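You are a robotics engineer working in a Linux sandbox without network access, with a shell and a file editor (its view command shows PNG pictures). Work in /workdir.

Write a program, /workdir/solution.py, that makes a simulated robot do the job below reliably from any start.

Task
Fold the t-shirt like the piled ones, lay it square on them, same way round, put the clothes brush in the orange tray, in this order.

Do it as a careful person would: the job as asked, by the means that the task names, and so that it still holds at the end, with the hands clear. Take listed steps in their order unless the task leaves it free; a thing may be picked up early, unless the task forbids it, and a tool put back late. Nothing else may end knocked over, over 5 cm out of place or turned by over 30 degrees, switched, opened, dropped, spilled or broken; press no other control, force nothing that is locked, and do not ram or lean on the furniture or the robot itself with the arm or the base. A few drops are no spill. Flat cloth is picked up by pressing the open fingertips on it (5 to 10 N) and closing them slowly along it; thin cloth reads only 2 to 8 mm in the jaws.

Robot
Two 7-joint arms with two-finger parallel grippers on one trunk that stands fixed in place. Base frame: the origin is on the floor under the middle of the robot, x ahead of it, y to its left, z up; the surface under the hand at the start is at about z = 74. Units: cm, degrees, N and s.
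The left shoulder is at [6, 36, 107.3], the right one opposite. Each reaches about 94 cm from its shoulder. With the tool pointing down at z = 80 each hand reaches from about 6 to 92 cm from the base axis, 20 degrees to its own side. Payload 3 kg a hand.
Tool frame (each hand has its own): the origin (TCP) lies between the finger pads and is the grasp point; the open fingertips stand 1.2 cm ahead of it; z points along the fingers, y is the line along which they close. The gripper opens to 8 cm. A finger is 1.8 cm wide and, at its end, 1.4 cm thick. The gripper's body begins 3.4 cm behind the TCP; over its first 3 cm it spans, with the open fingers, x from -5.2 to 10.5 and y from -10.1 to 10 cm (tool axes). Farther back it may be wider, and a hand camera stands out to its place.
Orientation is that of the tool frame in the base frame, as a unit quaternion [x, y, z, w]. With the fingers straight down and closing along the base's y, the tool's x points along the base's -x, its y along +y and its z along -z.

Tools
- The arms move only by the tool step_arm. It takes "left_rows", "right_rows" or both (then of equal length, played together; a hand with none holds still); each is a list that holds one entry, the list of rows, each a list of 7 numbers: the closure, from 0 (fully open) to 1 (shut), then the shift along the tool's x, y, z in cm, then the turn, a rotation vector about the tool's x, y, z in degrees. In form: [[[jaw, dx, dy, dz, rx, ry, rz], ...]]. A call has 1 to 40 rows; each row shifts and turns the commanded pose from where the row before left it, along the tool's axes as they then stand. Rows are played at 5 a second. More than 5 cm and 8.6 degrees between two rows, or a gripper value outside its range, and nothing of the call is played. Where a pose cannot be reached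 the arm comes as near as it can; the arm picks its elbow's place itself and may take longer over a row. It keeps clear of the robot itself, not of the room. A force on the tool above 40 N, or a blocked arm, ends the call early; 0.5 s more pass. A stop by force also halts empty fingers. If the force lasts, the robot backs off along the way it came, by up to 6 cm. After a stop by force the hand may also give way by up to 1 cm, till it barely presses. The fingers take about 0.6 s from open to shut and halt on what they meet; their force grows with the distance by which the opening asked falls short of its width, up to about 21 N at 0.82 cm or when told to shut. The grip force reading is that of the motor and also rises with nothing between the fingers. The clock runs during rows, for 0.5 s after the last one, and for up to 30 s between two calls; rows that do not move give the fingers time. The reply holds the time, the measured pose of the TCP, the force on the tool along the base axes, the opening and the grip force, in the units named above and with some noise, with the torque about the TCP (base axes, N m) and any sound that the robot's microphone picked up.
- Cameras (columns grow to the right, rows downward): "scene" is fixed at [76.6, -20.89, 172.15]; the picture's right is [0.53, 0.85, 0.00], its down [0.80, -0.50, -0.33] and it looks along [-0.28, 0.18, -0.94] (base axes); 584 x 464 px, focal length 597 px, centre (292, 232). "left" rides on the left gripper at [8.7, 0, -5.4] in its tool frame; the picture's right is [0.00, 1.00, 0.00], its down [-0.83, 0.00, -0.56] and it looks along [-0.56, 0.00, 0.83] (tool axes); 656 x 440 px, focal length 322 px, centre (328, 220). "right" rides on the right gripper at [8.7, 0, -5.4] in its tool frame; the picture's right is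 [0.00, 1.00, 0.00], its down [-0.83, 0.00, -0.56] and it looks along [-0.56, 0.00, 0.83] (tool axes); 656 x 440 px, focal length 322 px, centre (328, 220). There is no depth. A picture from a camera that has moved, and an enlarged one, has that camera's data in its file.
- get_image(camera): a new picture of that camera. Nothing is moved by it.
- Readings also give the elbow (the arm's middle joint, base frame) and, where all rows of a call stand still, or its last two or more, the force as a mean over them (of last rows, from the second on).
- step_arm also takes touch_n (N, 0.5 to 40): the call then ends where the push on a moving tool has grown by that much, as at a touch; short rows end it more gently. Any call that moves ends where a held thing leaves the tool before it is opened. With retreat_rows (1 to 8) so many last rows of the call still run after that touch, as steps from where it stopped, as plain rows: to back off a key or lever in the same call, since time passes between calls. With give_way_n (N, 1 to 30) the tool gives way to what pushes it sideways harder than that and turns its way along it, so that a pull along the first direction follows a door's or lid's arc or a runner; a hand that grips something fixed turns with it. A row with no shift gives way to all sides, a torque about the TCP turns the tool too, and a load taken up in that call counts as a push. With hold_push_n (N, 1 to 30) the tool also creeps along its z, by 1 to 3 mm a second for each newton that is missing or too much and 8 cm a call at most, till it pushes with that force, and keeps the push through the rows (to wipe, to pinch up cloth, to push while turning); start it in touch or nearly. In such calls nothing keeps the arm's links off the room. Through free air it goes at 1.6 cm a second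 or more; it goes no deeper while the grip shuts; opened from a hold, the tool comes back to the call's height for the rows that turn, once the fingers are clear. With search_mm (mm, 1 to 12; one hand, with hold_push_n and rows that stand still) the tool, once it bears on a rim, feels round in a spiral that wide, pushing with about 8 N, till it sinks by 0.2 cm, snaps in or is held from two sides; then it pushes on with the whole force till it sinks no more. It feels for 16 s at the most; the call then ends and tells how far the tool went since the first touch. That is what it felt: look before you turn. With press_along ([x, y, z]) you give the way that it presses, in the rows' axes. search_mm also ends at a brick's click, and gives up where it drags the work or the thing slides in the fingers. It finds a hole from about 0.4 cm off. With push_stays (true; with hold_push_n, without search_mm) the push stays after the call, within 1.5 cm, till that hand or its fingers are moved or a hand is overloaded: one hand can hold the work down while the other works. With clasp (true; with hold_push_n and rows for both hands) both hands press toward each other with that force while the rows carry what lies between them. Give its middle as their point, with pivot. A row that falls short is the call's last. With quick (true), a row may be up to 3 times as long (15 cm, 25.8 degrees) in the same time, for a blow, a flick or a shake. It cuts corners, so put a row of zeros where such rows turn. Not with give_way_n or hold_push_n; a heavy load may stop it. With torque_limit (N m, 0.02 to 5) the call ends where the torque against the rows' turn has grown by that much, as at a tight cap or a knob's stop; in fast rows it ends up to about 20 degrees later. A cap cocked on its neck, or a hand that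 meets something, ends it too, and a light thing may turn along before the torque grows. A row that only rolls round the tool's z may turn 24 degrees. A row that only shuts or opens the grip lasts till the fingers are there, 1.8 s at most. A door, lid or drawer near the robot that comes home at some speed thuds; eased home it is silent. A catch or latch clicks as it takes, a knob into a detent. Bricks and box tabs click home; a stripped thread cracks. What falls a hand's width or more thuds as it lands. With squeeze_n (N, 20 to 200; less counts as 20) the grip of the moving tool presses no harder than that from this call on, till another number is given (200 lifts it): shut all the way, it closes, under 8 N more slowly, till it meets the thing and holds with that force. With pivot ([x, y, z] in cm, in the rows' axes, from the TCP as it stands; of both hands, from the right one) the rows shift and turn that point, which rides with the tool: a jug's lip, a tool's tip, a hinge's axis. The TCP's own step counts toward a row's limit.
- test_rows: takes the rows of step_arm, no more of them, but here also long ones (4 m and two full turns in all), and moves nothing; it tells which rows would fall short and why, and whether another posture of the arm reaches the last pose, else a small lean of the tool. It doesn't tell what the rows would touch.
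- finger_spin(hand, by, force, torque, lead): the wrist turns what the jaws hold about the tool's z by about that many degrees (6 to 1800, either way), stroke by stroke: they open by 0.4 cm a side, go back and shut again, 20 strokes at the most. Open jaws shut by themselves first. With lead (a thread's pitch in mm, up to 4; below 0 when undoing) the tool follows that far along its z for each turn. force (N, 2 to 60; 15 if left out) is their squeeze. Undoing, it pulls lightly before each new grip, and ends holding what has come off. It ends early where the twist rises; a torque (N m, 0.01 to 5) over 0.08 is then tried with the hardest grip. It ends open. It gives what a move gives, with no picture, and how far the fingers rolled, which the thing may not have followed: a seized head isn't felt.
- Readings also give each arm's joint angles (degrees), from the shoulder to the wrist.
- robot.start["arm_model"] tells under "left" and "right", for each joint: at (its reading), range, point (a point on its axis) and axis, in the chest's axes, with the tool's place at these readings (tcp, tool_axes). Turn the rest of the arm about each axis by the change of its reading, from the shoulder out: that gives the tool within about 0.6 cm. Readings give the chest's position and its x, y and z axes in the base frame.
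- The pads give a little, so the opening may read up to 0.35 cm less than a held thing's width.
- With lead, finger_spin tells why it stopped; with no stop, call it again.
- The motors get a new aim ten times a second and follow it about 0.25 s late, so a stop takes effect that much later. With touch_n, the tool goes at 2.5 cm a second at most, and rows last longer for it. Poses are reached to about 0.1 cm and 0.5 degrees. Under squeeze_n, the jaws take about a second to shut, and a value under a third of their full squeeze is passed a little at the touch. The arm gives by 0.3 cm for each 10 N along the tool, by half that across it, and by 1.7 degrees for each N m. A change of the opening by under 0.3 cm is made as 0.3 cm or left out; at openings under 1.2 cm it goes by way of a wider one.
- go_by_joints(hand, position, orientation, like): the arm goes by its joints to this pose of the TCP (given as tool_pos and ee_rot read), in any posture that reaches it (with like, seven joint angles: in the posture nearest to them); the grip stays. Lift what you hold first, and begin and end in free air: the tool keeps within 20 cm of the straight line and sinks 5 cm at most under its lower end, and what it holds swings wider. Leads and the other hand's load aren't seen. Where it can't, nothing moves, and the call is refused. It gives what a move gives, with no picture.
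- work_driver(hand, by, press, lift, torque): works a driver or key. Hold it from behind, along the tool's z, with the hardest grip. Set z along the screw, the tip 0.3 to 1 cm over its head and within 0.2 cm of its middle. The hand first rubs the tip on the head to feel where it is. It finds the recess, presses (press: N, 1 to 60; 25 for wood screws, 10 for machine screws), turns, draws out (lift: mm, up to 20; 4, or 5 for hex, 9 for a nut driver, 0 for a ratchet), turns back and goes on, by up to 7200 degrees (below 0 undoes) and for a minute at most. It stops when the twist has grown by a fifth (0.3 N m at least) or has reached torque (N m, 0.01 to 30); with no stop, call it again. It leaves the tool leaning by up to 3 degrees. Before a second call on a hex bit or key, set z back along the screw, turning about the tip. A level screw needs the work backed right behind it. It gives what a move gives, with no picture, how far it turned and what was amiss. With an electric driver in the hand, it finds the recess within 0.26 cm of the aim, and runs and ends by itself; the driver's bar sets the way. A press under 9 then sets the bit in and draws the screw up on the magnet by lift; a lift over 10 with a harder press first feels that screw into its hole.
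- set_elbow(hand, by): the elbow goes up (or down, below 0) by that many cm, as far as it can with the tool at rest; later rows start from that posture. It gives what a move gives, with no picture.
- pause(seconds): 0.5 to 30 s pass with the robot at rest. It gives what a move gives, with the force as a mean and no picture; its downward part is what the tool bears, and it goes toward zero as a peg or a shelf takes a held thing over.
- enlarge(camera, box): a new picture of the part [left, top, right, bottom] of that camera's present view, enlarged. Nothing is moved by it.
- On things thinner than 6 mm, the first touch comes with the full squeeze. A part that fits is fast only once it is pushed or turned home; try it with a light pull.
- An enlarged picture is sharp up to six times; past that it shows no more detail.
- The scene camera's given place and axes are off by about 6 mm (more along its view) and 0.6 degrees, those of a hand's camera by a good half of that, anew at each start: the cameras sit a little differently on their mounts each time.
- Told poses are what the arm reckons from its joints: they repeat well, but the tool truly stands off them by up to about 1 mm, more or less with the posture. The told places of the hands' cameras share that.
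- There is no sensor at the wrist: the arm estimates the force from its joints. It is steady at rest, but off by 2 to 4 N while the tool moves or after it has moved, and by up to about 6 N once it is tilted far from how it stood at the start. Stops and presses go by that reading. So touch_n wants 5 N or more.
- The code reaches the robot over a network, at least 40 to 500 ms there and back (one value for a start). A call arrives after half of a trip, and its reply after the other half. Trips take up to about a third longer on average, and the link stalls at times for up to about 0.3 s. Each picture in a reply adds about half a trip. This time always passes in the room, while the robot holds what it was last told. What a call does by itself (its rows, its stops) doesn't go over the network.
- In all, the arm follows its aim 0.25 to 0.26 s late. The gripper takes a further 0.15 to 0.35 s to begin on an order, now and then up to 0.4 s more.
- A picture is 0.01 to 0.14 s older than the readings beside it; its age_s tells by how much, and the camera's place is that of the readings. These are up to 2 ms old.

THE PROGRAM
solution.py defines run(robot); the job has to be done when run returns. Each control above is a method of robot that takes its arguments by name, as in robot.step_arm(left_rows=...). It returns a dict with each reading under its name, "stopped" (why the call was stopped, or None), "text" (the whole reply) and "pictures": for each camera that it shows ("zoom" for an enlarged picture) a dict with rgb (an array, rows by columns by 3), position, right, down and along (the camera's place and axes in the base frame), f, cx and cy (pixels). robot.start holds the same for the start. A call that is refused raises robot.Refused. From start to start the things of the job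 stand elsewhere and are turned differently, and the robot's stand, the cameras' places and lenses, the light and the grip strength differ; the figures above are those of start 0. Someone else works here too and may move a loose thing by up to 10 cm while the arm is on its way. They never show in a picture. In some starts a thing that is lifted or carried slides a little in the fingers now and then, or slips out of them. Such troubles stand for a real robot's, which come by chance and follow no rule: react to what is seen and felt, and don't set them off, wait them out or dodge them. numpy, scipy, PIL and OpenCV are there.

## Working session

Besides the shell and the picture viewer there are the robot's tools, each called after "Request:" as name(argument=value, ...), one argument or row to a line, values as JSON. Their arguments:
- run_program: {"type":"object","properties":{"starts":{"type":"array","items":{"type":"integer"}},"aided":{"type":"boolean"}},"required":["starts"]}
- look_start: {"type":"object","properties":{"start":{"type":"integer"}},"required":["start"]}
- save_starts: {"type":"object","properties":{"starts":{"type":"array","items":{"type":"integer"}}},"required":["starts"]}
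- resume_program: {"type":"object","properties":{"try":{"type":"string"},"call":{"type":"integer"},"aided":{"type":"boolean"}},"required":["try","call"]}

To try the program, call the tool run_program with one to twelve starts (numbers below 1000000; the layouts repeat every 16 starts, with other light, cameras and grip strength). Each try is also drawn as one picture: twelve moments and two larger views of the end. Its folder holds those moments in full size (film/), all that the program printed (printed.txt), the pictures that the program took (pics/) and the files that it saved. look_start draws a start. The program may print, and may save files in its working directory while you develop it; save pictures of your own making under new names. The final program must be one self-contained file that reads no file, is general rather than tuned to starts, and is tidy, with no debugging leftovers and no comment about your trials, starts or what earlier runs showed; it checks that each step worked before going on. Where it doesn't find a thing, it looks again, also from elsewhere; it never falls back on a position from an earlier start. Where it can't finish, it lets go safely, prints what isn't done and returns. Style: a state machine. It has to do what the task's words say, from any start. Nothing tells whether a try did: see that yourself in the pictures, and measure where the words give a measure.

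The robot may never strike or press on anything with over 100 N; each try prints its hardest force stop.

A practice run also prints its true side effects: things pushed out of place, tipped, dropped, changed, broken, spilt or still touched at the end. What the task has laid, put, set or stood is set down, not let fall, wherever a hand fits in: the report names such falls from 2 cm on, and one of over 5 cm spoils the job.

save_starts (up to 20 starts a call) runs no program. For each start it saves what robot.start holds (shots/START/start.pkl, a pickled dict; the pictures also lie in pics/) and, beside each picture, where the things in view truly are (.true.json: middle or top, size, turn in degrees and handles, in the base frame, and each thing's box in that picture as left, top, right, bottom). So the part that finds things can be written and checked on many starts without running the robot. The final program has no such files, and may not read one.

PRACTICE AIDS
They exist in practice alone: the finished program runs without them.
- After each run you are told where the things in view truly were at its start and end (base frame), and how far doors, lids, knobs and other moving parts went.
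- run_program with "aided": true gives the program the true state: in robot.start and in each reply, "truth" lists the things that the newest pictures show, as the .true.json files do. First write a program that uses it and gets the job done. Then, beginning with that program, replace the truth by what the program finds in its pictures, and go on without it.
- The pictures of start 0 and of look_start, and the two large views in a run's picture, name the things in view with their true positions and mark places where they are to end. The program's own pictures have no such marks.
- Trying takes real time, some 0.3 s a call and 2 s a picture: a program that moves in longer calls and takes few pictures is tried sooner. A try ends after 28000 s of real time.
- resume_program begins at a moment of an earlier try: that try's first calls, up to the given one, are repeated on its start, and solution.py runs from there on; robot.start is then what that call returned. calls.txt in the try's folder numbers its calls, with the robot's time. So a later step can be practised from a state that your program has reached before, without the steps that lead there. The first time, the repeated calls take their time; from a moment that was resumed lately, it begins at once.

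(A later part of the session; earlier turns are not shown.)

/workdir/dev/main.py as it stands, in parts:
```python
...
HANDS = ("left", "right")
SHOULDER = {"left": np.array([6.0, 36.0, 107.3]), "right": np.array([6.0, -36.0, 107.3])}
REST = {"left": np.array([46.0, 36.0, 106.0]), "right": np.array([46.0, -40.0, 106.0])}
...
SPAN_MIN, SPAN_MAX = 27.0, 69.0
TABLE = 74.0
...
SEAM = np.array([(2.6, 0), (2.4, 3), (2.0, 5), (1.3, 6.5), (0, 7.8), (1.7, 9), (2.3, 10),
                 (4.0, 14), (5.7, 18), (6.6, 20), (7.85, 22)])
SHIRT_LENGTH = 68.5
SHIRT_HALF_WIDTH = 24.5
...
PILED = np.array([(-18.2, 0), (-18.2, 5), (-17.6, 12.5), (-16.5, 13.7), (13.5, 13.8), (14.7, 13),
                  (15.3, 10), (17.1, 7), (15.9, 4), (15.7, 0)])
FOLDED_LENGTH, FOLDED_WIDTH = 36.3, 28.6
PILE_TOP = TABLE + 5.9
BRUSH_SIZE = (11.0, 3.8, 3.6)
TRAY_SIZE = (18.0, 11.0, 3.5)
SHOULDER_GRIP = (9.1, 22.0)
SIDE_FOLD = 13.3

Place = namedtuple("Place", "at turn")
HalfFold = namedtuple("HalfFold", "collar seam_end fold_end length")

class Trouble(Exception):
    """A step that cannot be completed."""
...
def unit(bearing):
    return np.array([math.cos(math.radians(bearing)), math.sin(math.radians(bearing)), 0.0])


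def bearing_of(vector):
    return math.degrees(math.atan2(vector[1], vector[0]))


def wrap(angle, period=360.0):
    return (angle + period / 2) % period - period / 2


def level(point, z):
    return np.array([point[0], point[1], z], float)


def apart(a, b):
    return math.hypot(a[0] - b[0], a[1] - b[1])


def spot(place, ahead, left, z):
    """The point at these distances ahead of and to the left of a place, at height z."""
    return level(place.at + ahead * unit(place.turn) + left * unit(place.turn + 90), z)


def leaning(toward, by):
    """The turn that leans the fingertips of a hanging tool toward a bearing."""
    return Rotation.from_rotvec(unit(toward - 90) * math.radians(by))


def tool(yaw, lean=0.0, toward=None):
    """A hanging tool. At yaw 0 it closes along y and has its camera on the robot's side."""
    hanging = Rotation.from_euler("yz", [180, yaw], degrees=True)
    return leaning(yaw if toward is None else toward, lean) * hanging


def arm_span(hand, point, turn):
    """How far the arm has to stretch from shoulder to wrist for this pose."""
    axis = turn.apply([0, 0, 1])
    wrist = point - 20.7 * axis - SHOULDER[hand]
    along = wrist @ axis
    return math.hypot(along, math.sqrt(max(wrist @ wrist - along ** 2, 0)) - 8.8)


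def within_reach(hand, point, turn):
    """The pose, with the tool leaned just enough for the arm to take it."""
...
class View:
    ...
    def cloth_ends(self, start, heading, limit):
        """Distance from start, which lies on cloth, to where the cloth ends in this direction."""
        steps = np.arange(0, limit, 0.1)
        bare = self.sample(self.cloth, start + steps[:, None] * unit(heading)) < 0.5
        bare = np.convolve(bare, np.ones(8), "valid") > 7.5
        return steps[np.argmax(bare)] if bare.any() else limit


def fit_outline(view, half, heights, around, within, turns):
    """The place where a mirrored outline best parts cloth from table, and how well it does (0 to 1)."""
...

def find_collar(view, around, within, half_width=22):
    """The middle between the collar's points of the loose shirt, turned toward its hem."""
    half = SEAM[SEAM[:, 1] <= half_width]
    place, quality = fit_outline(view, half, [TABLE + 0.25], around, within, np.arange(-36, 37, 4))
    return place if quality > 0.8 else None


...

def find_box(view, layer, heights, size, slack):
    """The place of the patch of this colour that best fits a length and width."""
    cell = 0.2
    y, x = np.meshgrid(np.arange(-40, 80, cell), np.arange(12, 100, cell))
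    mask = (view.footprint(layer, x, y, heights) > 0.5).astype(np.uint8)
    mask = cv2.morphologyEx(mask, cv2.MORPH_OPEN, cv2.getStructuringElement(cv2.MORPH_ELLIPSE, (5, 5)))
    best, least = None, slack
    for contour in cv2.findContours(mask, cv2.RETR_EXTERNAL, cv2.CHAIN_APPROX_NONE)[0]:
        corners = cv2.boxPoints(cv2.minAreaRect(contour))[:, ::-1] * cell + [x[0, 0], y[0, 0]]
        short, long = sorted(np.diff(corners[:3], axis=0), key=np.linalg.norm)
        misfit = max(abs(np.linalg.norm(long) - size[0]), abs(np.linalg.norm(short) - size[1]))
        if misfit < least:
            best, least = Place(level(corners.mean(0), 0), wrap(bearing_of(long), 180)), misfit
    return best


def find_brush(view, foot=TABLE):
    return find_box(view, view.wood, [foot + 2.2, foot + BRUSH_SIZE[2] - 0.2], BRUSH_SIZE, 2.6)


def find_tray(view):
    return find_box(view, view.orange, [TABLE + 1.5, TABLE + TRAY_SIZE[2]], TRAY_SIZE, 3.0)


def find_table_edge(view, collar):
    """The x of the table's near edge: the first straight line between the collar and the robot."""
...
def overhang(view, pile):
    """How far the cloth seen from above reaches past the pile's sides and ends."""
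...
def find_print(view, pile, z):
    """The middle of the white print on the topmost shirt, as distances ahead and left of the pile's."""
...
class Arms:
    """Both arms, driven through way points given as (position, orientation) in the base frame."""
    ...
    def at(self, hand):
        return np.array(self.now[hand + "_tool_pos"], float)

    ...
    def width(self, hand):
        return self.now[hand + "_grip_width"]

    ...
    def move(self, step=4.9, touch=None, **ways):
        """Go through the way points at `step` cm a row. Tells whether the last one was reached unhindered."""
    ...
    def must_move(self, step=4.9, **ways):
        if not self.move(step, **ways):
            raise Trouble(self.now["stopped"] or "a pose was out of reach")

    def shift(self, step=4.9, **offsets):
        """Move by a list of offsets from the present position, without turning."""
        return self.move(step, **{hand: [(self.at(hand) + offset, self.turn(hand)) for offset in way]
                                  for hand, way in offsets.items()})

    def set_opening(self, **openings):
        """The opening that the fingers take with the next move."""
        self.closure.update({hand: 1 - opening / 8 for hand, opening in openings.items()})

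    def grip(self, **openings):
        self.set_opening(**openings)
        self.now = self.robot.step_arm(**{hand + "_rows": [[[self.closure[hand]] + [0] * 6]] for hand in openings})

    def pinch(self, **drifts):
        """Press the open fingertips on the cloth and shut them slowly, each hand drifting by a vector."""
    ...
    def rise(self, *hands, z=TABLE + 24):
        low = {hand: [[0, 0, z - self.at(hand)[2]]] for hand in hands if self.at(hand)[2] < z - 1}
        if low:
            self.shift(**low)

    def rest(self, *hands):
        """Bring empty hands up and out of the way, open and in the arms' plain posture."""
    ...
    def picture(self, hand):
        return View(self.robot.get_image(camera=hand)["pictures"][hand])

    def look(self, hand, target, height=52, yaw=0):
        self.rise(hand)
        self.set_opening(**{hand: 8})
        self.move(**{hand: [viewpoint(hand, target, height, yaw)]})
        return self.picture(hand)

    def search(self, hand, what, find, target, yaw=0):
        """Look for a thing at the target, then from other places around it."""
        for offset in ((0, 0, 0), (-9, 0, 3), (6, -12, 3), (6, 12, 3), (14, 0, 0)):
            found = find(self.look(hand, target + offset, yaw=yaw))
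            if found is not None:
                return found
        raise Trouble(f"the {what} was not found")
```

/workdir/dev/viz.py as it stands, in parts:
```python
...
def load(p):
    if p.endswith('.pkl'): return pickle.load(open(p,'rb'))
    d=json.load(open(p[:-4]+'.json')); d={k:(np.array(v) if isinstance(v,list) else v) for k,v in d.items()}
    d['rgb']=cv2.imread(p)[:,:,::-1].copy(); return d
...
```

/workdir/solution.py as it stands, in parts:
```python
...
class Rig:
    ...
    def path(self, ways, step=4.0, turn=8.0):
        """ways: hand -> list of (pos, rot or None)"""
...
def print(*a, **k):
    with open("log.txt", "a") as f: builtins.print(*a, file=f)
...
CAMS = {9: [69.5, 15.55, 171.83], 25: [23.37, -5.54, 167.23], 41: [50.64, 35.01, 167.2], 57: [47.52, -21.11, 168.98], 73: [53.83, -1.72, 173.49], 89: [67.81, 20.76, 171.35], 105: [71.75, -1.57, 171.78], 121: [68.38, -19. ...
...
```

View /workdir/tmp/a.png

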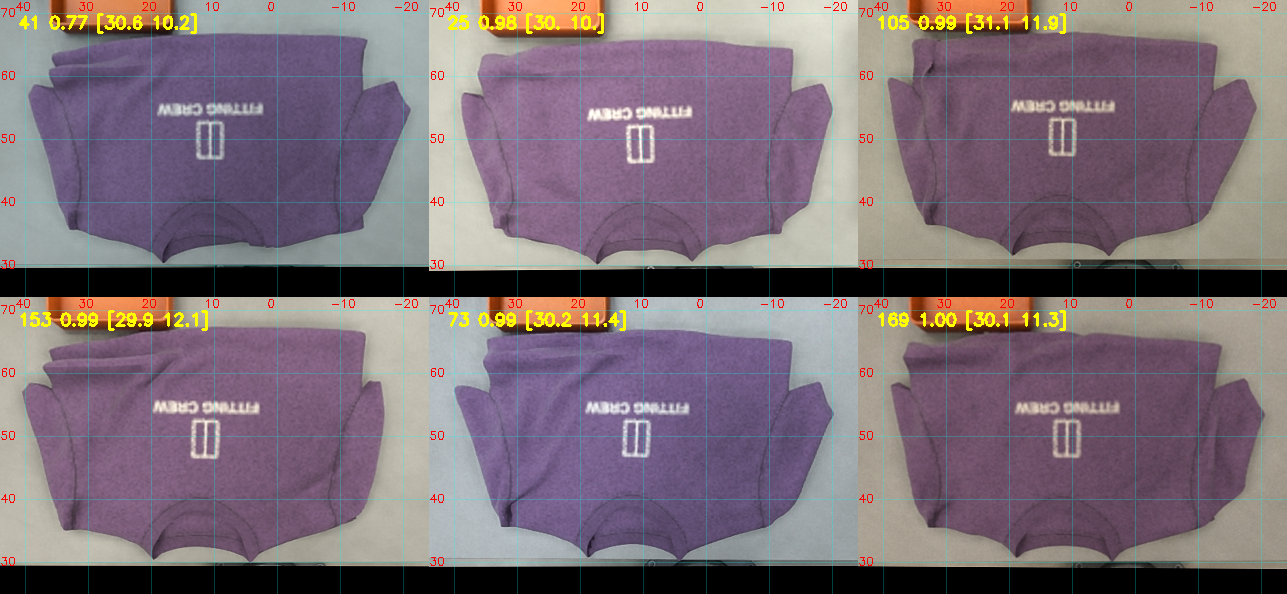

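```bash
cd /workdir; python3 - <<'E'
s=open('dev/main.py').read()
a=s.index('def find_collar'); b=s.index('def find_box')
s=s[:a]+'''def find_collar(view, around, within, half_width=22, least=0.8):
    """The middle between the collar's points of the loose shirt, turned toward its hem."""
    half = SEAM[SEAM[:, 1] <= half_width]
    place, quality = fit_outline(view, half, [TABLE + 0.25], around, within, np.arange(-36, 37, 4))
    return place if quality > least else None


def find_pile(view, around, within, top=PILE_TOP - 0.6, least=0.6):
    """The pile's middle, turned toward its collars."""
    place, quality = fit_outline(view, PILED, [TABLE + 1, top], around, within, np.arange(-36, 37, 4))
    return place if quality > least else None


def find_half_fold(view, around):
    """The shirt folded in half, with both ends of the line where its right side is to be turned under."""
    collar = find_collar(view, around, 10, half_width=14, least=0.55)
    if collar is None:
        return None
    body = Place(collar.at, collar.turn / 2)
    length = 29 + view.cloth_ends(spot(body, 29, -SIDE_FOLD, TABLE + 1.2), body.turn, 18)
    side = 15 + view.cloth_ends(spot(body, length - 3.5, -15, TABLE + 0.8), body.turn - 90, 16)
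    seam_end = spot(collar, np.interp(SIDE_FOLD, SEAM[:, 1], SEAM[:, 0]), -SIDE_FOLD, 0)
    fold_end = spot(body, length, -SIDE_FOLD - np.clip(side - SHIRT_HALF_WIDTH, -3, 3), 0)
    return HalfFold(seam_end, fold_end, apart(seam_end, fold_end) + np.interp(SIDE_FOLD, SEAM[:, 1], SEAM[:, 0]))


'''+s[b:]
s=s.replace('"collar seam_end fold_end length"','"seam_end fold_end length"').replace('SIDE_FOLD = 13.3','SIDE_FOLD = 13.0')
s=s.replace('''SIDE_FOLD = 13.0
''','''SIDE_FOLD = 13.0
HEM_LANDING = 5.9
SEAM_GRIP = (3.3, 8.0)
FOLD_GRIP = (2.4, 6.0)
STRETCH, SPREAD = 1.0, 4.0
# The sweep over the pile: distance from its right side, height over it, turn of the held edge,
# and the lean of the left and right tools.
SWEEP = [(23, 50, -30, 25, 0), (12, 37, -3, 45, 0), (2, 26.5, 0, 50, 10), (9, 21, 0, 45, 20),
         (17.5, 12.5, -1, 40, 30), (24.5, 6, -2.5, 40, 40), (26.5, 3.5, -2.5, 40, 40)]
PUSH_BACK = (32, 1.25)
''')
s+='''

# ---------------------------------------------------------------- the job

class Job:
    """The state machine. Each state does one step, checks it and returns the state to go on with."""

    def __init__(self, robot):
        self.arms = Arms(robot)
        self.visits = Counter()
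        self.undone = ["fold the t-shirt", "lay it square on the pile", "put the brush in the tray"]
        self.collar = self.tray = self.brush = self.landing = self.half = self.pile = self.pile_home = None
        self.hem_landing = HEM_LANDING

    def work(self):
        state = self.survey
        while state is not None:
            self.visits[state.__name__] += 1
            try:
                if self.visits[state.__name__] > 6:
                    raise Trouble("too many attempts")
                state = state()
            except (Trouble, self.arms.robot.Refused) as trouble:
                print(f"Trouble in {state.__name__}: {trouble}")
                state = self.way_out(state)
        print("Not done: " + "; ".join(self.undone) if self.undone else "The job is done.")

    def way_out(self, failed):
        """Let go safely, and go on with whatever can still be put in order."""
        self.let_go()
        if failed in (self.stow_brush, self.check_brush):
            return None
        if failed != self.return_pile and self.pile_home is not None:
            return self.return_pile
        return self.stow_brush

    def let_go(self):
        """Set down whatever is held, open the fingers and take the hands clear."""
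        arms = self.arms
        holding = [hand for hand in HANDS if arms.closure[hand] == 1]
        if holding:
            floor = PILE_TOP + 2.5 if any(self.over_pile(arms.at(hand)) for hand in holding) else TABLE + 2.4
            drop = [0, 0, min(floor - min(arms.at(hand)[2] for hand in holding), 0)]
            arms.move(3, touch=8, **{hand: [(arms.at(hand) + drop, arms.turn(hand))] for hand in holding})
            arms.grip(**dict.fromkeys(holding, 6))
        arms.rest(*HANDS)

    def over_pile(self, point):
        return self.pile is not None and apart(point, self.pile.at) < 26

    # -- looking round, and making room

    def survey(self):
        arms = self.arms
        arms.rest(*HANDS)
        self.collar = self.locate_collar(np.array([35.0, -30.0, TABLE]))
        edge = find_table_edge(arms.picture("right"), self.collar)
        self.tray = arms.search("left", "tray", find_tray, np.array([56.0, 20.0, TABLE]))
        self.landing = Place(np.array([max(edge - 0.3, 28), min(self.tray.at[1] - 0.5, 10.5), 0]), 0.0)
        return self.clear_brush

    def locate_collar(self, around):
        return self.arms.search("right", "t-shirt's collar", lambda view: find_collar(view, around, 22), around)

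    def locate_brush(self, around):
        self.brush = self.arms.search("left", "brush", find_brush, level(around, TABLE))

    def clear_brush(self):
        """The shirt is folded where the brush lies, so the brush waits beside the tray."""
        parking = Place(level([max(self.tray.at[0] + 4, self.landing.at[0] + 43), self.tray.at[1] + 18], 0), 90.0)
        self.locate_brush([48, 20] if self.brush is None else (self.brush.at + [48, 20, 0]) / 2)
        if apart(self.brush.at, parking.at) < 4:
            self.arms.rest("left")
            return self.grip_shoulders
        self.carry_brush(parking, TABLE, via=level([min(self.brush.at[0], self.tray.at[0] - 14), parking.at[1]], 0))
        return self.clear_brush

    # -- the brush

    def carry_brush(self, goal, floor, via=None):
        """Set the brush down at the goal. From too near for the left arm, the right one brings it part way."""
        arms, hand = self.arms, "left"
        if arm_span("left", level(self.brush.at, TABLE + 2.2), tool(0)) < SPAN_MIN:
            hand, floor, via = "right", TABLE, None
            goal = Place(self.brush.at + 14 * unit(bearing_of(self.tray.at - self.brush.at) / 2 - 15), self.brush.turn)
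            arms.rest("left")
            arms.move(left=[(REST["left"] + [0, 26, 4], tool(0))])
        if self.pick_brush(hand):
            self.set_down_brush(hand, goal, floor, via)
        arms.grip(**{hand: 5.8})
        arms.rise(hand)
        if hand == "right":
            arms.rest("right")

    def pick_brush(self, hand):
        arms = self.arms
        arms.set_opening(**{hand: 6.8})
        for _ in range(4):
            middle = bearing_of(self.brush.at - SHOULDER[hand]) + (-15 if hand == "left" else 0)
            turn = tool(middle + wrap(self.brush.turn - middle, 180))
            arms.must_move(**{hand: [within_reach(hand, level(self.brush.at, z), turn) for z in (98, TABLE + 12)]})
            seen = find_brush(arms.picture(hand))
            if seen is None:
                return False
            still = apart(seen.at, self.brush.at) < 1.5 and abs(wrap(seen.turn - self.brush.turn, 180)) < 6
            self.brush = seen
            if still:
                break
        if hand == "left" and arm_span(hand, level(self.brush.at, TABLE + 2.2), turn) < SPAN_MIN - 1:
            return False
        arms.move(**{hand: [within_reach(hand, level(self.brush.at, TABLE + 6), turn)]})
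        if not arms.move(2, touch=9, **{hand: [within_reach(hand, level(self.brush.at, TABLE + 2.2), turn)]}):
            return False
        arms.grip(**{hand: 0})
        return self.holds_brush(hand)

    def holds_brush(self, hand):
        return abs(self.arms.width(hand) - BRUSH_SIZE[1]) < 0.6

    def set_down_brush(self, hand, goal, floor, via):
        """Carry the brush low, see how it sits in the fingers, and lower it until it stands."""
        arms, lift = self.arms, 4.9
        grip_height = arms.at(hand)[2] - TABLE
        z = TABLE + grip_height + lift
        yaw = bearing_of(arms.turn(hand).apply([-1, 0, 0]))
        turn = tool(yaw + wrap(goal.turn - yaw, 180))
        way = [(level(arms.at(hand), z), arms.turn(hand))]
        if via is not None:
            way.append(within_reach(hand, level(via, z), turn))
        way.append(within_reach(hand, level(goal.at, z), turn))
        if arms.move(3.5, **{hand: way}) and self.holds_brush(hand):
            held = find_brush(arms.picture(hand), TABLE + lift)
            slid = 0 if held is None else np.clip((held.at - goal.at) @ unit(goal.turn), -4, 4)
            if abs(slid) > 1:
                arms.shift(**{hand: [-slid * unit(goal.turn)]})
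        if self.holds_brush(hand):
            down = level(arms.at(hand), floor + grip_height - 0.15), arms.turn(hand)
            arms.move(1, touch=7, **{hand: [down]})

    def stow_brush(self):
        arms = self.arms
        around = np.array([58.0, 25.0, TABLE]) if self.tray is None else level(self.tray.at + [-6, 6, 0], TABLE)
        self.tray = arms.search("left", "tray", find_tray, around)
        self.locate_brush(around)
        self.carry_brush(self.tray, TABLE + 0.4)
        return self.check_brush

    def check_brush(self):
        view = self.arms.look("left", level(self.tray.at, TABLE), height=36)
        tray, brush = find_tray(view), find_brush(view, TABLE + 0.4)
        if tray is None or brush is None:
            return self.stow_brush
        ends = [spot(brush, end * BRUSH_SIZE[0] / 2, 0, 0) - tray.at for end in (1, -1)]
        if any(abs(end @ unit(tray.turn + 90 * k)) > TRAY_SIZE[k] / 2 for end in ends for k in (0, 1)):
            return self.stow_brush
        self.undone.remove("put the brush in the tray")
        self.arms.rest("left")
        return None

    # -- folding the shirt in half

    def grip_shoulders(self):
        arms = self.arms
        self.collar = self.locate_collar(level(self.collar.at + [4, 0, 0], TABLE))
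        depth, across = SHOULDER_GRIP
        poses = {hand: within_reach(hand, spot(self.collar, depth, side * across, TABLE + 1.7),
                                    tool(self.collar.turn - side * 25))
                 for hand, side in zip(HANDS, (1, -1))}
        arms.set_opening(left=4.8, right=4.8)
        arms.must_move(**{hand: [(level(point, TABLE + 14), turn)] for hand, (point, turn) in poses.items()})
        for hand, (point, _) in poses.items():
            view = arms.picture(hand)
            seam = view.cloth_ends(level(point + 2 * unit(self.collar.turn), TABLE + 0.25), self.collar.turn + 180, 10)
            if abs(seam - (2 + depth - SEAM[-1, 0])) > 1.5:
                return self.start_over
        arms.must_move(3.5, **{hand: [pose] for hand, pose in poses.items()})
        arms.pinch(left=[0, 0, 0], right=[0, 0, 0])
        return self.fold_in_half if self.holds_cloth() else self.start_over

    def holds_cloth(self):
        return all(self.arms.width(hand) > 0.15 for hand in HANDS)

    def start_over(self):
        self.let_go()
        return self.grip_shoulders

    def carry_shoulders(self, middles, step):
        across = np.array([0, SHOULDER_GRIP[1] - 0.3, 0])
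        ways = {hand: [within_reach(hand, middle + side * across, tool(0)) for middle in np.array(middles, float)]
                for hand, side in zip(HANDS, (1, -1))}
        return self.arms.move(step, **ways) and self.holds_cloth()

    def fold_in_half(self):
        """Lift the shirt till it hangs, lay it down hem first going outward, and bring the shoulders back over it."""
        arms = self.arms
        x0, y0, _ = (arms.at("left") + arms.at("right")) / 2
        x, y, _ = self.landing.at
        depth = SHOULDER_GRIP[0]
        hanging = TABLE + SHIRT_LENGTH - depth + 0.5
        upright = TABLE + FOLDED_LENGTH - depth + 3.7
        hem, fold = x + self.hem_landing, x + FOLDED_LENGTH + 0.3
        lift = [(x0 + 1, y0, 90), (max(x0 + 3, 44), y0 + 0.27 * (y - y0), 115), (46, y0 + 0.62 * (y - y0), hanging + 1),
                (hem + 5, y, hanging + 4), (hem - 3, y, hanging + 4)]
        lay = [(hem - 1, y, hanging), (hem + 8, y, hanging - 7), (fold + 2, y, upright), (fold, y, upright - 3),
               (fold - 9, y, upright - 10), (x + depth + 2, y, TABLE + 7), (x + depth - 2, y, TABLE + 3)]
        if not self.carry_shoulders(lift, 4):
            return self.start_over
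        arms.robot.pause(seconds=0.6)
        if not self.carry_shoulders(lay, 3):
            return self.start_over
        arms.grip(left=4, right=4)
        arms.rest(*HANDS)
        return self.check_half_fold

    def locate_half_fold(self):
        self.half = self.arms.search("left", "half-folded t-shirt", lambda view: find_half_fold(view, self.landing.at),
                                     spot(self.landing, 18, -7, TABLE))

    def check_half_fold(self):
        self.locate_half_fold()
        if abs(self.half.length - FOLDED_LENGTH) < 3.5:
            return self.fetch_pile
        self.hem_landing += 2 * np.clip(FOLDED_LENGTH - self.half.length, -3, 3)
        self.collar = self.landing
        return self.start_over

    # -- moving the pile

    def locate_pile(self, around, within, **options):
        around = level(around, PILE_TOP)
        yaw = bearing_of(around - SHOULDER["right"])
        self.pile = self.arms.search("right", "pile", lambda view: find_pile(view, around, within, **options),
                                     around, yaw)

    def slide_pile(self, goal, lean, step):
        """Push the lowest shirt of the pile toward the goal with the open fingertips, from its left or right side."""
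        arms, start = self.arms, self.pile
        travel, swing = goal.at - start.at, goal.turn - start.turn
        sideways = travel @ unit(start.turn + 90)
        side = -math.copysign(1, sideways)
        lever = np.clip(400 * math.radians(swing) / np.linalg.norm(travel), -6, 6)

        def contact(share, gap=0.0, height=1.7):
            place = Place(start.at + share * travel, start.turn + share * swing)
            ahead, across = travel @ unit(place.turn), abs(travel @ unit(place.turn + 90))
            along = np.clip((-side * lever * np.linalg.norm(travel) - FOLDED_WIDTH / 2 * ahead) / across, -9, 9)
            choices = [(by, along) for by in range(lean, -9, -1)] + [(-8, along - back) for back in range(1, 9)]
            for by, along in choices:
                tip = 0.9 * math.cos(math.radians(by)) + 1.2 * math.sin(math.radians(max(by, 0)))
                pose = (spot(place, along, side * (FOLDED_WIDTH / 2 + tip + gap), TABLE + height),
                        tool(place.turn + 90, by, place.turn - side * 90))
                if arm_span("right", level(pose[0], TABLE + 1.7), pose[1]) < SPAN_MAX + 1.8:
                    break
            return pose

        arms.must_move(right=[contact(0, 1.8, 22), contact(0, 1.8, 9)])
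        pushed = arms.move(2, touch=12, right=[contact(0, 1.8)])
        if pushed:
            way = [contact(share) for share in np.linspace(0, 1, 9)]
            for _ in range(4):
                way = [pose for pose in way if (pose[0] - arms.at("right")) @ travel > 0]
                if not way or arms.move(step, right=way):
                    break
        away = side * unit(goal.turn + 90)
        arms.shift(right=[2.5 * away + [0, 0, 0.5], 4 * away + [0, 0, 14]])
        return pushed

    def fetch_pile(self):
        """Slide the pile to where both arms reach over it, just clear of the shirt's sleeve."""
        goal = Place(np.array([55.0, self.landing.at[1] - 45.5, 0]), -2.0)
        if self.pile is None:
            self.locate_pile([54, -76], 20)
        else:
            self.locate_pile(self.pile.at, 22)
        miss = self.pile.at - goal.at
        if abs(miss[0]) < 4 and -2.5 < miss[1] < 3.5 and abs(self.pile.turn - goal.turn) < 7:
            return self.grip_side
        before = self.pile
        if abs(miss[1]) < 8 and (abs(miss[0]) > 4 or abs(self.pile.turn - goal.turn) > 7):
            goal = Place(goal.at + [-miss[0] / 2, -16, 0], goal.turn)
        if self.slide_pile(goal, 15, 2.0):
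            self.pile_home = self.pile_home or before
            self.pile = goal
        return self.fetch_pile

    def return_pile(self):
        task = "put the pile back in its place"
        if task not in self.undone:
            self.undone.append(task)
        self.locate_pile(self.pile.at, 22, top=PILE_TOP + 1.2, least=0.4)
        miss = self.pile_home.at - self.pile.at
        if np.linalg.norm(miss) < 2.5 or abs(miss @ unit(self.pile.turn + 90)) < 1.5:
            if np.linalg.norm(miss) < 4.5:
                self.undone.remove(task)
            self.arms.rest("right")
            return self.stow_brush
        if self.slide_pile(self.pile_home, *PUSH_BACK):
            self.pile = self.pile_home
        return self.return_pile

    # -- turning the sides under, on the pile

    def grip_side(self):
        """Pinch through all layers at both ends of the right side's fold line."""
        arms = self.arms
        self.locate_half_fold()
        line = bearing_of(self.half.fold_end - self.half.seam_end)
        right = level(self.half.seam_end + SEAM_GRIP[0] * unit(line) - 0.6 * unit(line + 90), TABLE + 2.2)
        left = level(self.half.fold_end - FOLD_GRIP[0] * unit(line), TABLE + 2.2)
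        right_turn, left_turn = tool(line - 55, 5, line + 35), tool(line - 245, 5, line + 205)
        arms.set_opening(left=FOLD_GRIP[1], right=SEAM_GRIP[1])
        arms.must_move(left=[(np.array([55, 25, 105]), tool(-90)), (np.array([64, 15, 100]), tool(-235)),
                             (level(left, 88), left_turn), (left, left_turn)],
                       right=[(np.array([46, -32, 104]), tool(-20)), (np.array([45, -25, 100]), tool(-45)),
                              (level(right, 88), right_turn), (right, right_turn)])
        arms.pinch(left=[0, 0, 0], right=unit(line + 35))
        if self.holds_cloth():
            return self.lay_on_pile
        self.let_go()
        return self.grip_side

    def lay_on_pile(self):
        """Lift the shirt, turn it round, and sweep it to and fro so that both sides end up underneath."""
        arms, pile = self.arms, self.pile
        middle = (arms.at("left") + arms.at("right")) / 2
        half = apart(arms.at("left"), arms.at("right")) / 2 + STRETCH
        line = bearing_of(arms.at("right") - arms.at("left")) % 360
        along = self.half.length / 2 - apart(middle, self.half.fold_end)
        along = 0.65 - along

        def carry(stations, step):
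            ways = {hand: [] for hand in HANDS}
            for point, heading, *leans in stations:
                for hand, end, yaw, lean in zip(HANDS, (heading + 180, heading), (-65, 122), leans):
                    turn = leaning(end + 180, SPREAD) * tool(heading + yaw, lean, heading - 90)
                    ways[hand].append(within_reach(hand, np.asarray(point) + half * unit(end), turn))
            if not (arms.move(step, **ways) and self.holds_cloth()):
                raise Trouble("the t-shirt could not be carried to the pile")

        sweep = [(spot(pile, along, u - FOLDED_WIDTH / 2, PILE_TOP + z), pile.turn + turn, *leans)
                 for u, z, turn, *leans in SWEEP]
        carry([(level(middle, 80), line, 0, 0), (level(middle + [2, 4, 0], 92), 190, 0, 0), ((53, 5, 104), 205, 0, 0),
               ((55, 5, 122), 235, 0, 0), ((57, 3, 133), 270, 0, 0)], 3.5)
        arms.robot.pause(seconds=0.6)
        carry([((56, -8, 133), 300, 10, 0)] + sweep[:3], 3)
        carry(sweep[3:], 2.5)
        arms.grip(left=2.4, right=2.4)
        out, aside = unit(pile.turn), unit(pile.turn + 90)
        arms.shift(1.5, **{hand: [end * 7 * out, end * 8 * out + 3 * aside + [0, 0, 6]]
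                           for hand, end in zip(HANDS, (-1, 1))})
        arms.rise(*HANDS)
        arms.rest(*HANDS)
        return self.pat_flat

    def pat_flat(self):
        """Press the folds flat along both sides and the folded end."""
        arms, turn = self.arms, tool(self.pile.turn + 90)
        arms.set_opening(right=5.6)
        pats = [(11, 11), (0, 11), (-11, 11), (-12, 4), (-12, -4), (-11, -11), (0, -11), (11, -11)]
        for along, across in pats:
            above = spot(self.pile, along, across, PILE_TOP + 7.5), turn
            arms.move(4, right=[above, (level(above[0], PILE_TOP + 2.3), turn), (level(above[0], PILE_TOP + 2.2), turn), above])
        return self.check_fold

    def check_fold(self):
        view = self.arms.look("right", level(self.pile.at, PILE_TOP), yaw=self.pile.turn)
        mark = find_print(view, self.pile, PILE_TOP + 1.5)
        print("check", overhang(view, self.pile), mark)
        if overhang(view, self.pile) < 2.5 and mark is not None and np.linalg.norm(mark - [-3.5, 0]) < 2.5:
            self.undone.remove("fold the t-shirt")
            self.undone.remove("lay it square on the pile")
        return self.return_pile if self.pile_home else self.stow_brush


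def run(robot):
    Job(robot).work()
'''
open('dev/main.py','w').write(s)
E
cat > dev/tail.py <<'E'


# ======== dev hooks
import pickle, time, builtins
T0 = time.time()
def log(*a):
    with open("log.txt", "a") as f: builtins.print(f"({time.time()-T0:.0f})", *a, file=f)
class Spy:
    def __init__(self, robot):
        self.r, self.start, self.Refused, self.n, self.state, self.calls = robot, robot.start, robot.Refused, 0, "", 0
    def __getattr__(self, name):
        def call(**kw):
            r = getattr(self.r, name)(**kw); self.calls += 1
            if name == "get_image":
                self.n += 1; d = dict(r["pictures"][kw["camera"]]); d["truth"] = r.get("truth")
                pickle.dump(d, open(f"snap_{self.n:02d}_{self.state}_{kw['camera']}.pkl", "wb"))
            elif "left_tool_pos" in r:
                log(self.calls, name[:4], r["time_s"], *[f"{h[0]}:{[round(v,1) for v in r[h+'_tool_pos']]} F={r[h+'_force'][2]} w={r[h+'_grip_width']} j={[round(a) for a in r[h+'_joint angles']]}".replace(", ", ",") for h in HANDS])
                if r["stopped"]: log("   STOP", r["stopped"][:110])
                for l in r["text"].split("\n"):
                    if "out of reach" in l: log("   SHORT", l[:150])
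            return r
        return call
def hook(name):
    f = getattr(Job, name)
    def g(self):
        spy = self.arms.robot; spy.state = name; log("==", name, "after call", spy.calls)
        if name in BEFORE: BEFORE[name](self)
        spy.state = name
        if name == STOP_AT: self.arms.rest(*HANDS); self.undone = ["dev stop"]; return None
        return f(self)
    g.__name__ = name; setattr(Job, name, g)
def endshot(self, name, side=True):
    arms = self.arms; arms.robot.state = name
    arms.look("right", level(self.pile.at, PILE_TOP), yaw=self.pile.turn)
    if side:
        arms.robot.state = name + "side"
        arms.move(left=[(spot(self.pile, 0, 42, 100), tool(self.pile.turn - 90, 20)), (spot(self.pile, 0, 36, 90), tool(self.pile.turn - 90, 35))]); arms.picture("left"); arms.rest("left")
BEFORE = {"pat_flat": lambda self: endshot(self, "laid", False), "check_fold": lambda self: endshot(self, "end"),
          "lay_on_pile": lambda self: log("half", self.half, "pile", self.pile, "home", self.pile_home)}
STOP_AT = None
for n in "survey clear_brush grip_shoulders start_over fold_in_half check_half_fold fetch_pile grip_side lay_on_pile pat_flat check_fold return_pile stow_brush check_brush".split(): hook(n)
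def which(robot):
    p = robot.start["pictures"]["scene"]["position"]
    return min(CAMS, key=lambda k: np.linalg.norm(np.array(CAMS[k]) - p))
def variant(k): pass
def run(robot):
    variant(list(CAMS).index(which(robot)))
    Job(Spy(robot)).work()
E
cat > dev/build.py <<'E'
import sys,pickle,os
starts=[int(x) for x in sys.argv[1].split(',')]
T={s:[round(float(v),2) for v in pickle.load(open(f'/workdir/shots/{s}/start.pkl','rb'))['pictures']['scene']['position']] for s in starts if os.path.exists(f'/workdir/shots/{s}/start.pkl')} or {0:[0,0,0]}
src=open('/workdir/dev/main.py').read()+open('/workdir/dev/tail.py').read()+f'CAMS = {T}\n'+''.join(open(f).read() for f in sys.argv[2:])
open('/workdir/solution.py','w').write(src); compile(src,'s','exec'); print('built',list(T))
E
echo 'STOP_AT = "fold_in_half"' > dev/v.py
sed -i 's/if name == STOP_AT: self.arms.rest(\*HANDS)/if name == STOP_AT: self.let_go()/' dev/tail.py
python3 dev/build.py 0,5,13,11 dev/v.py
```

```text
built [0, 5, 13, 11]
```

Request:
run_program(
  starts=[0,5,13,11],
  aided=true,
)

```text
start 0: the program ran to its end; ended at 86 s after 52 calls; force stops 0; side effects: none; picture: runs/041_start0/film.png
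truly, at the start (base frame, cm): purple t-shirt middle [63.6, -33.6, 75.1], its own corners (two of the hem, then the upper outer ends) [[61.9, -19.8, 77.4], [93.6, -29.3, 74.2], [54.4, -3.1, 74.1], [64.2, -67.0, 74.1]], the middle of its top edge [42.0, -39.3, 74.2], 53% lying open; clothes brush middle [58.6, 3.2, 75.8], turned 172.0 degrees; crew tray top [77.0, 10.0, 74.4], turned -90.0 degrees; orange tray middle [77.0, 10.0, 75.7], turned -90.0 degrees
truly, at the end (base frame, cm): purple t-shirt middle [63.5, -33.6, 75.1], its own corners (two of the hem, then the upper outer ends) [[61.8, -19.8, 77.4], [93.5, -29.3, 74.2], [53.6, -4.2, 74.1], [63.3, -66.7, 74.1]], the middle of its top edge [42.7, -39.1, 74.2], 51% lying open; clothes brush middle [81.4, 27.9, 75.8], turned 90.0 degrees; crew tray top [77.0, 10.0, 74.4], turned -90.0 degrees
Not done: dev stop

start 5: the program ran to its end; ended at 53 s after 34 calls; force stops 0; side effects: none; picture: runs/041_start5/film.png
truly, at the start (base frame, cm): purple t-shirt middle [51.8, -19.4, 75.1], its own corners (two of the hem, then the upper outer ends) [[50.1, -5.6, 77.4], [81.7, -15.1, 74.2], [42.6, 11.1, 74.1], [52.4, -52.8, 74.1]], the middle of its top edge [30.2, -25.2, 74.2], 53% lying open; clothes brush middle [55.6, 33.0, 75.8], turned 79.0 degrees; crew tray top [67.0, 25.0, 74.4], turned -90.0 degrees; orange tray middle [67.0, 25.0, 75.7], turned -90.0 degrees
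truly, at the end (base frame, cm): purple t-shirt middle [51.8, -19.4, 75.1], its own corners (two of the hem, then the upper outer ends) [[50.0, -5.5, 77.4], [81.7, -15.0, 74.2], [42.2, 10.4, 74.1], [51.9, -52.6, 74.1]], the middle of its top edge [31.1, -25.0, 74.2], 51% lying open; clothes brush middle [71.0, 43.0, 75.8], turned 90.0 degrees; crew tray top [67.0, 25.0, 74.4], turned -90.0 degrees; orange tray middle [67.0, 25.0, 75.7], turned -90.0 degrees; folded purple t-shirt middle [45.6, -70.1, 78.9], turned -94.0 degrees; folded purple t-shirt middle [45.7, -69.5, 76.9], turned -93.0 degrees; folded purple t-shirt middle [45.1, -70.1, 75.0], turned -95.0 degrees
Not done: dev stop

start 13: the program ran to its end; ended at 129 s after 70 calls; force stops 0; side effects: none; picture: runs/041_start13/film.png
truly, at the start (base frame, cm): purple t-shirt middle [46.8, -14.4, 75.1], its own corners (two of the hem, then the upper outer ends) [[45.1, -0.6, 77.4], [76.7, -10.1, 74.2], [37.6, 16.1, 74.1], [47.4, -47.8, 74.1]], the middle of its top edge [25.2, -20.2, 74.2], 53% lying open; clothes brush middle [28.9, 25.3, 75.8], turned -168.0 degrees; crew tray top [62.0, 30.0, 74.4], turned -90.0 degrees; orange tray middle [62.0, 30.0, 75.7], turned -90.0 degrees
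truly, at the end (base frame, cm): purple t-shirt middle [46.8, -14.4, 75.1], its own corners (two of the hem, then the upper outer ends) [[45.0, -0.5, 77.4], [76.7, -10.0, 74.2], [37.1, 15.3, 74.1], [46.7, -47.5, 74.1]], the middle of its top edge [26.2, -19.9, 74.2], 51% lying open; clothes brush middle [71.0, 48.2, 75.9], turned -90.0 degrees; crew tray top [62.1, 30.0, 74.4], turned -90.0 degrees; orange tray middle [62.1, 30.0, 75.7], turned -90.0 degrees; folded purple t-shirt middle [42.8, -68.1, 78.9], turned -105.0 degrees; folded purple t-shirt middle [43.1, -67.5, 76.9], turned -104.0 degrees; folded purple t-shirt middle [42.4, -68.0, 75.0], turned -106.0 degrees
Not done: dev stop

start 11: the program ran to its end; ended at 80 s after 49 calls; force stops 0; side effects: none; picture: runs/041_start11/film.png
truly, at the start (base frame, cm): purple t-shirt middle [46.8, -24.4, 75.1], its own corners (two of the hem, then the upper outer ends) [[45.0, -10.6, 77.4], [76.7, -20.1, 74.2], [37.6, 6.1, 74.1], [47.4, -57.8, 74.1]], the middle of its top edge [25.2, -30.2, 74.2], 53% lying open; clothes brush middle [38.0, 24.7, 75.8], turned 9.0 degrees; crew tray top [62.0, 20.0, 74.4], turned -90.0 degrees; orange tray middle [62.0, 20.0, 75.7], turned -90.0 degrees
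truly, at the end (base frame, cm): purple t-shirt middle [46.7, -24.3, 75.1], its own corners (two of the hem, then the upper outer ends) [[45.0, -10.5, 77.4], [76.7, -20.0, 74.2], [36.9, 5.1, 74.1], [46.4, -57.5, 74.1]], the middle of its top edge [26.0, -29.6, 74.2], 51% lying open; crew tray top [62.0, 20.0, 74.4], turned -90.0 degrees; orange tray middle [62.0, 20.0, 75.7], turned -90.0 degrees
Not done: dev stop
```

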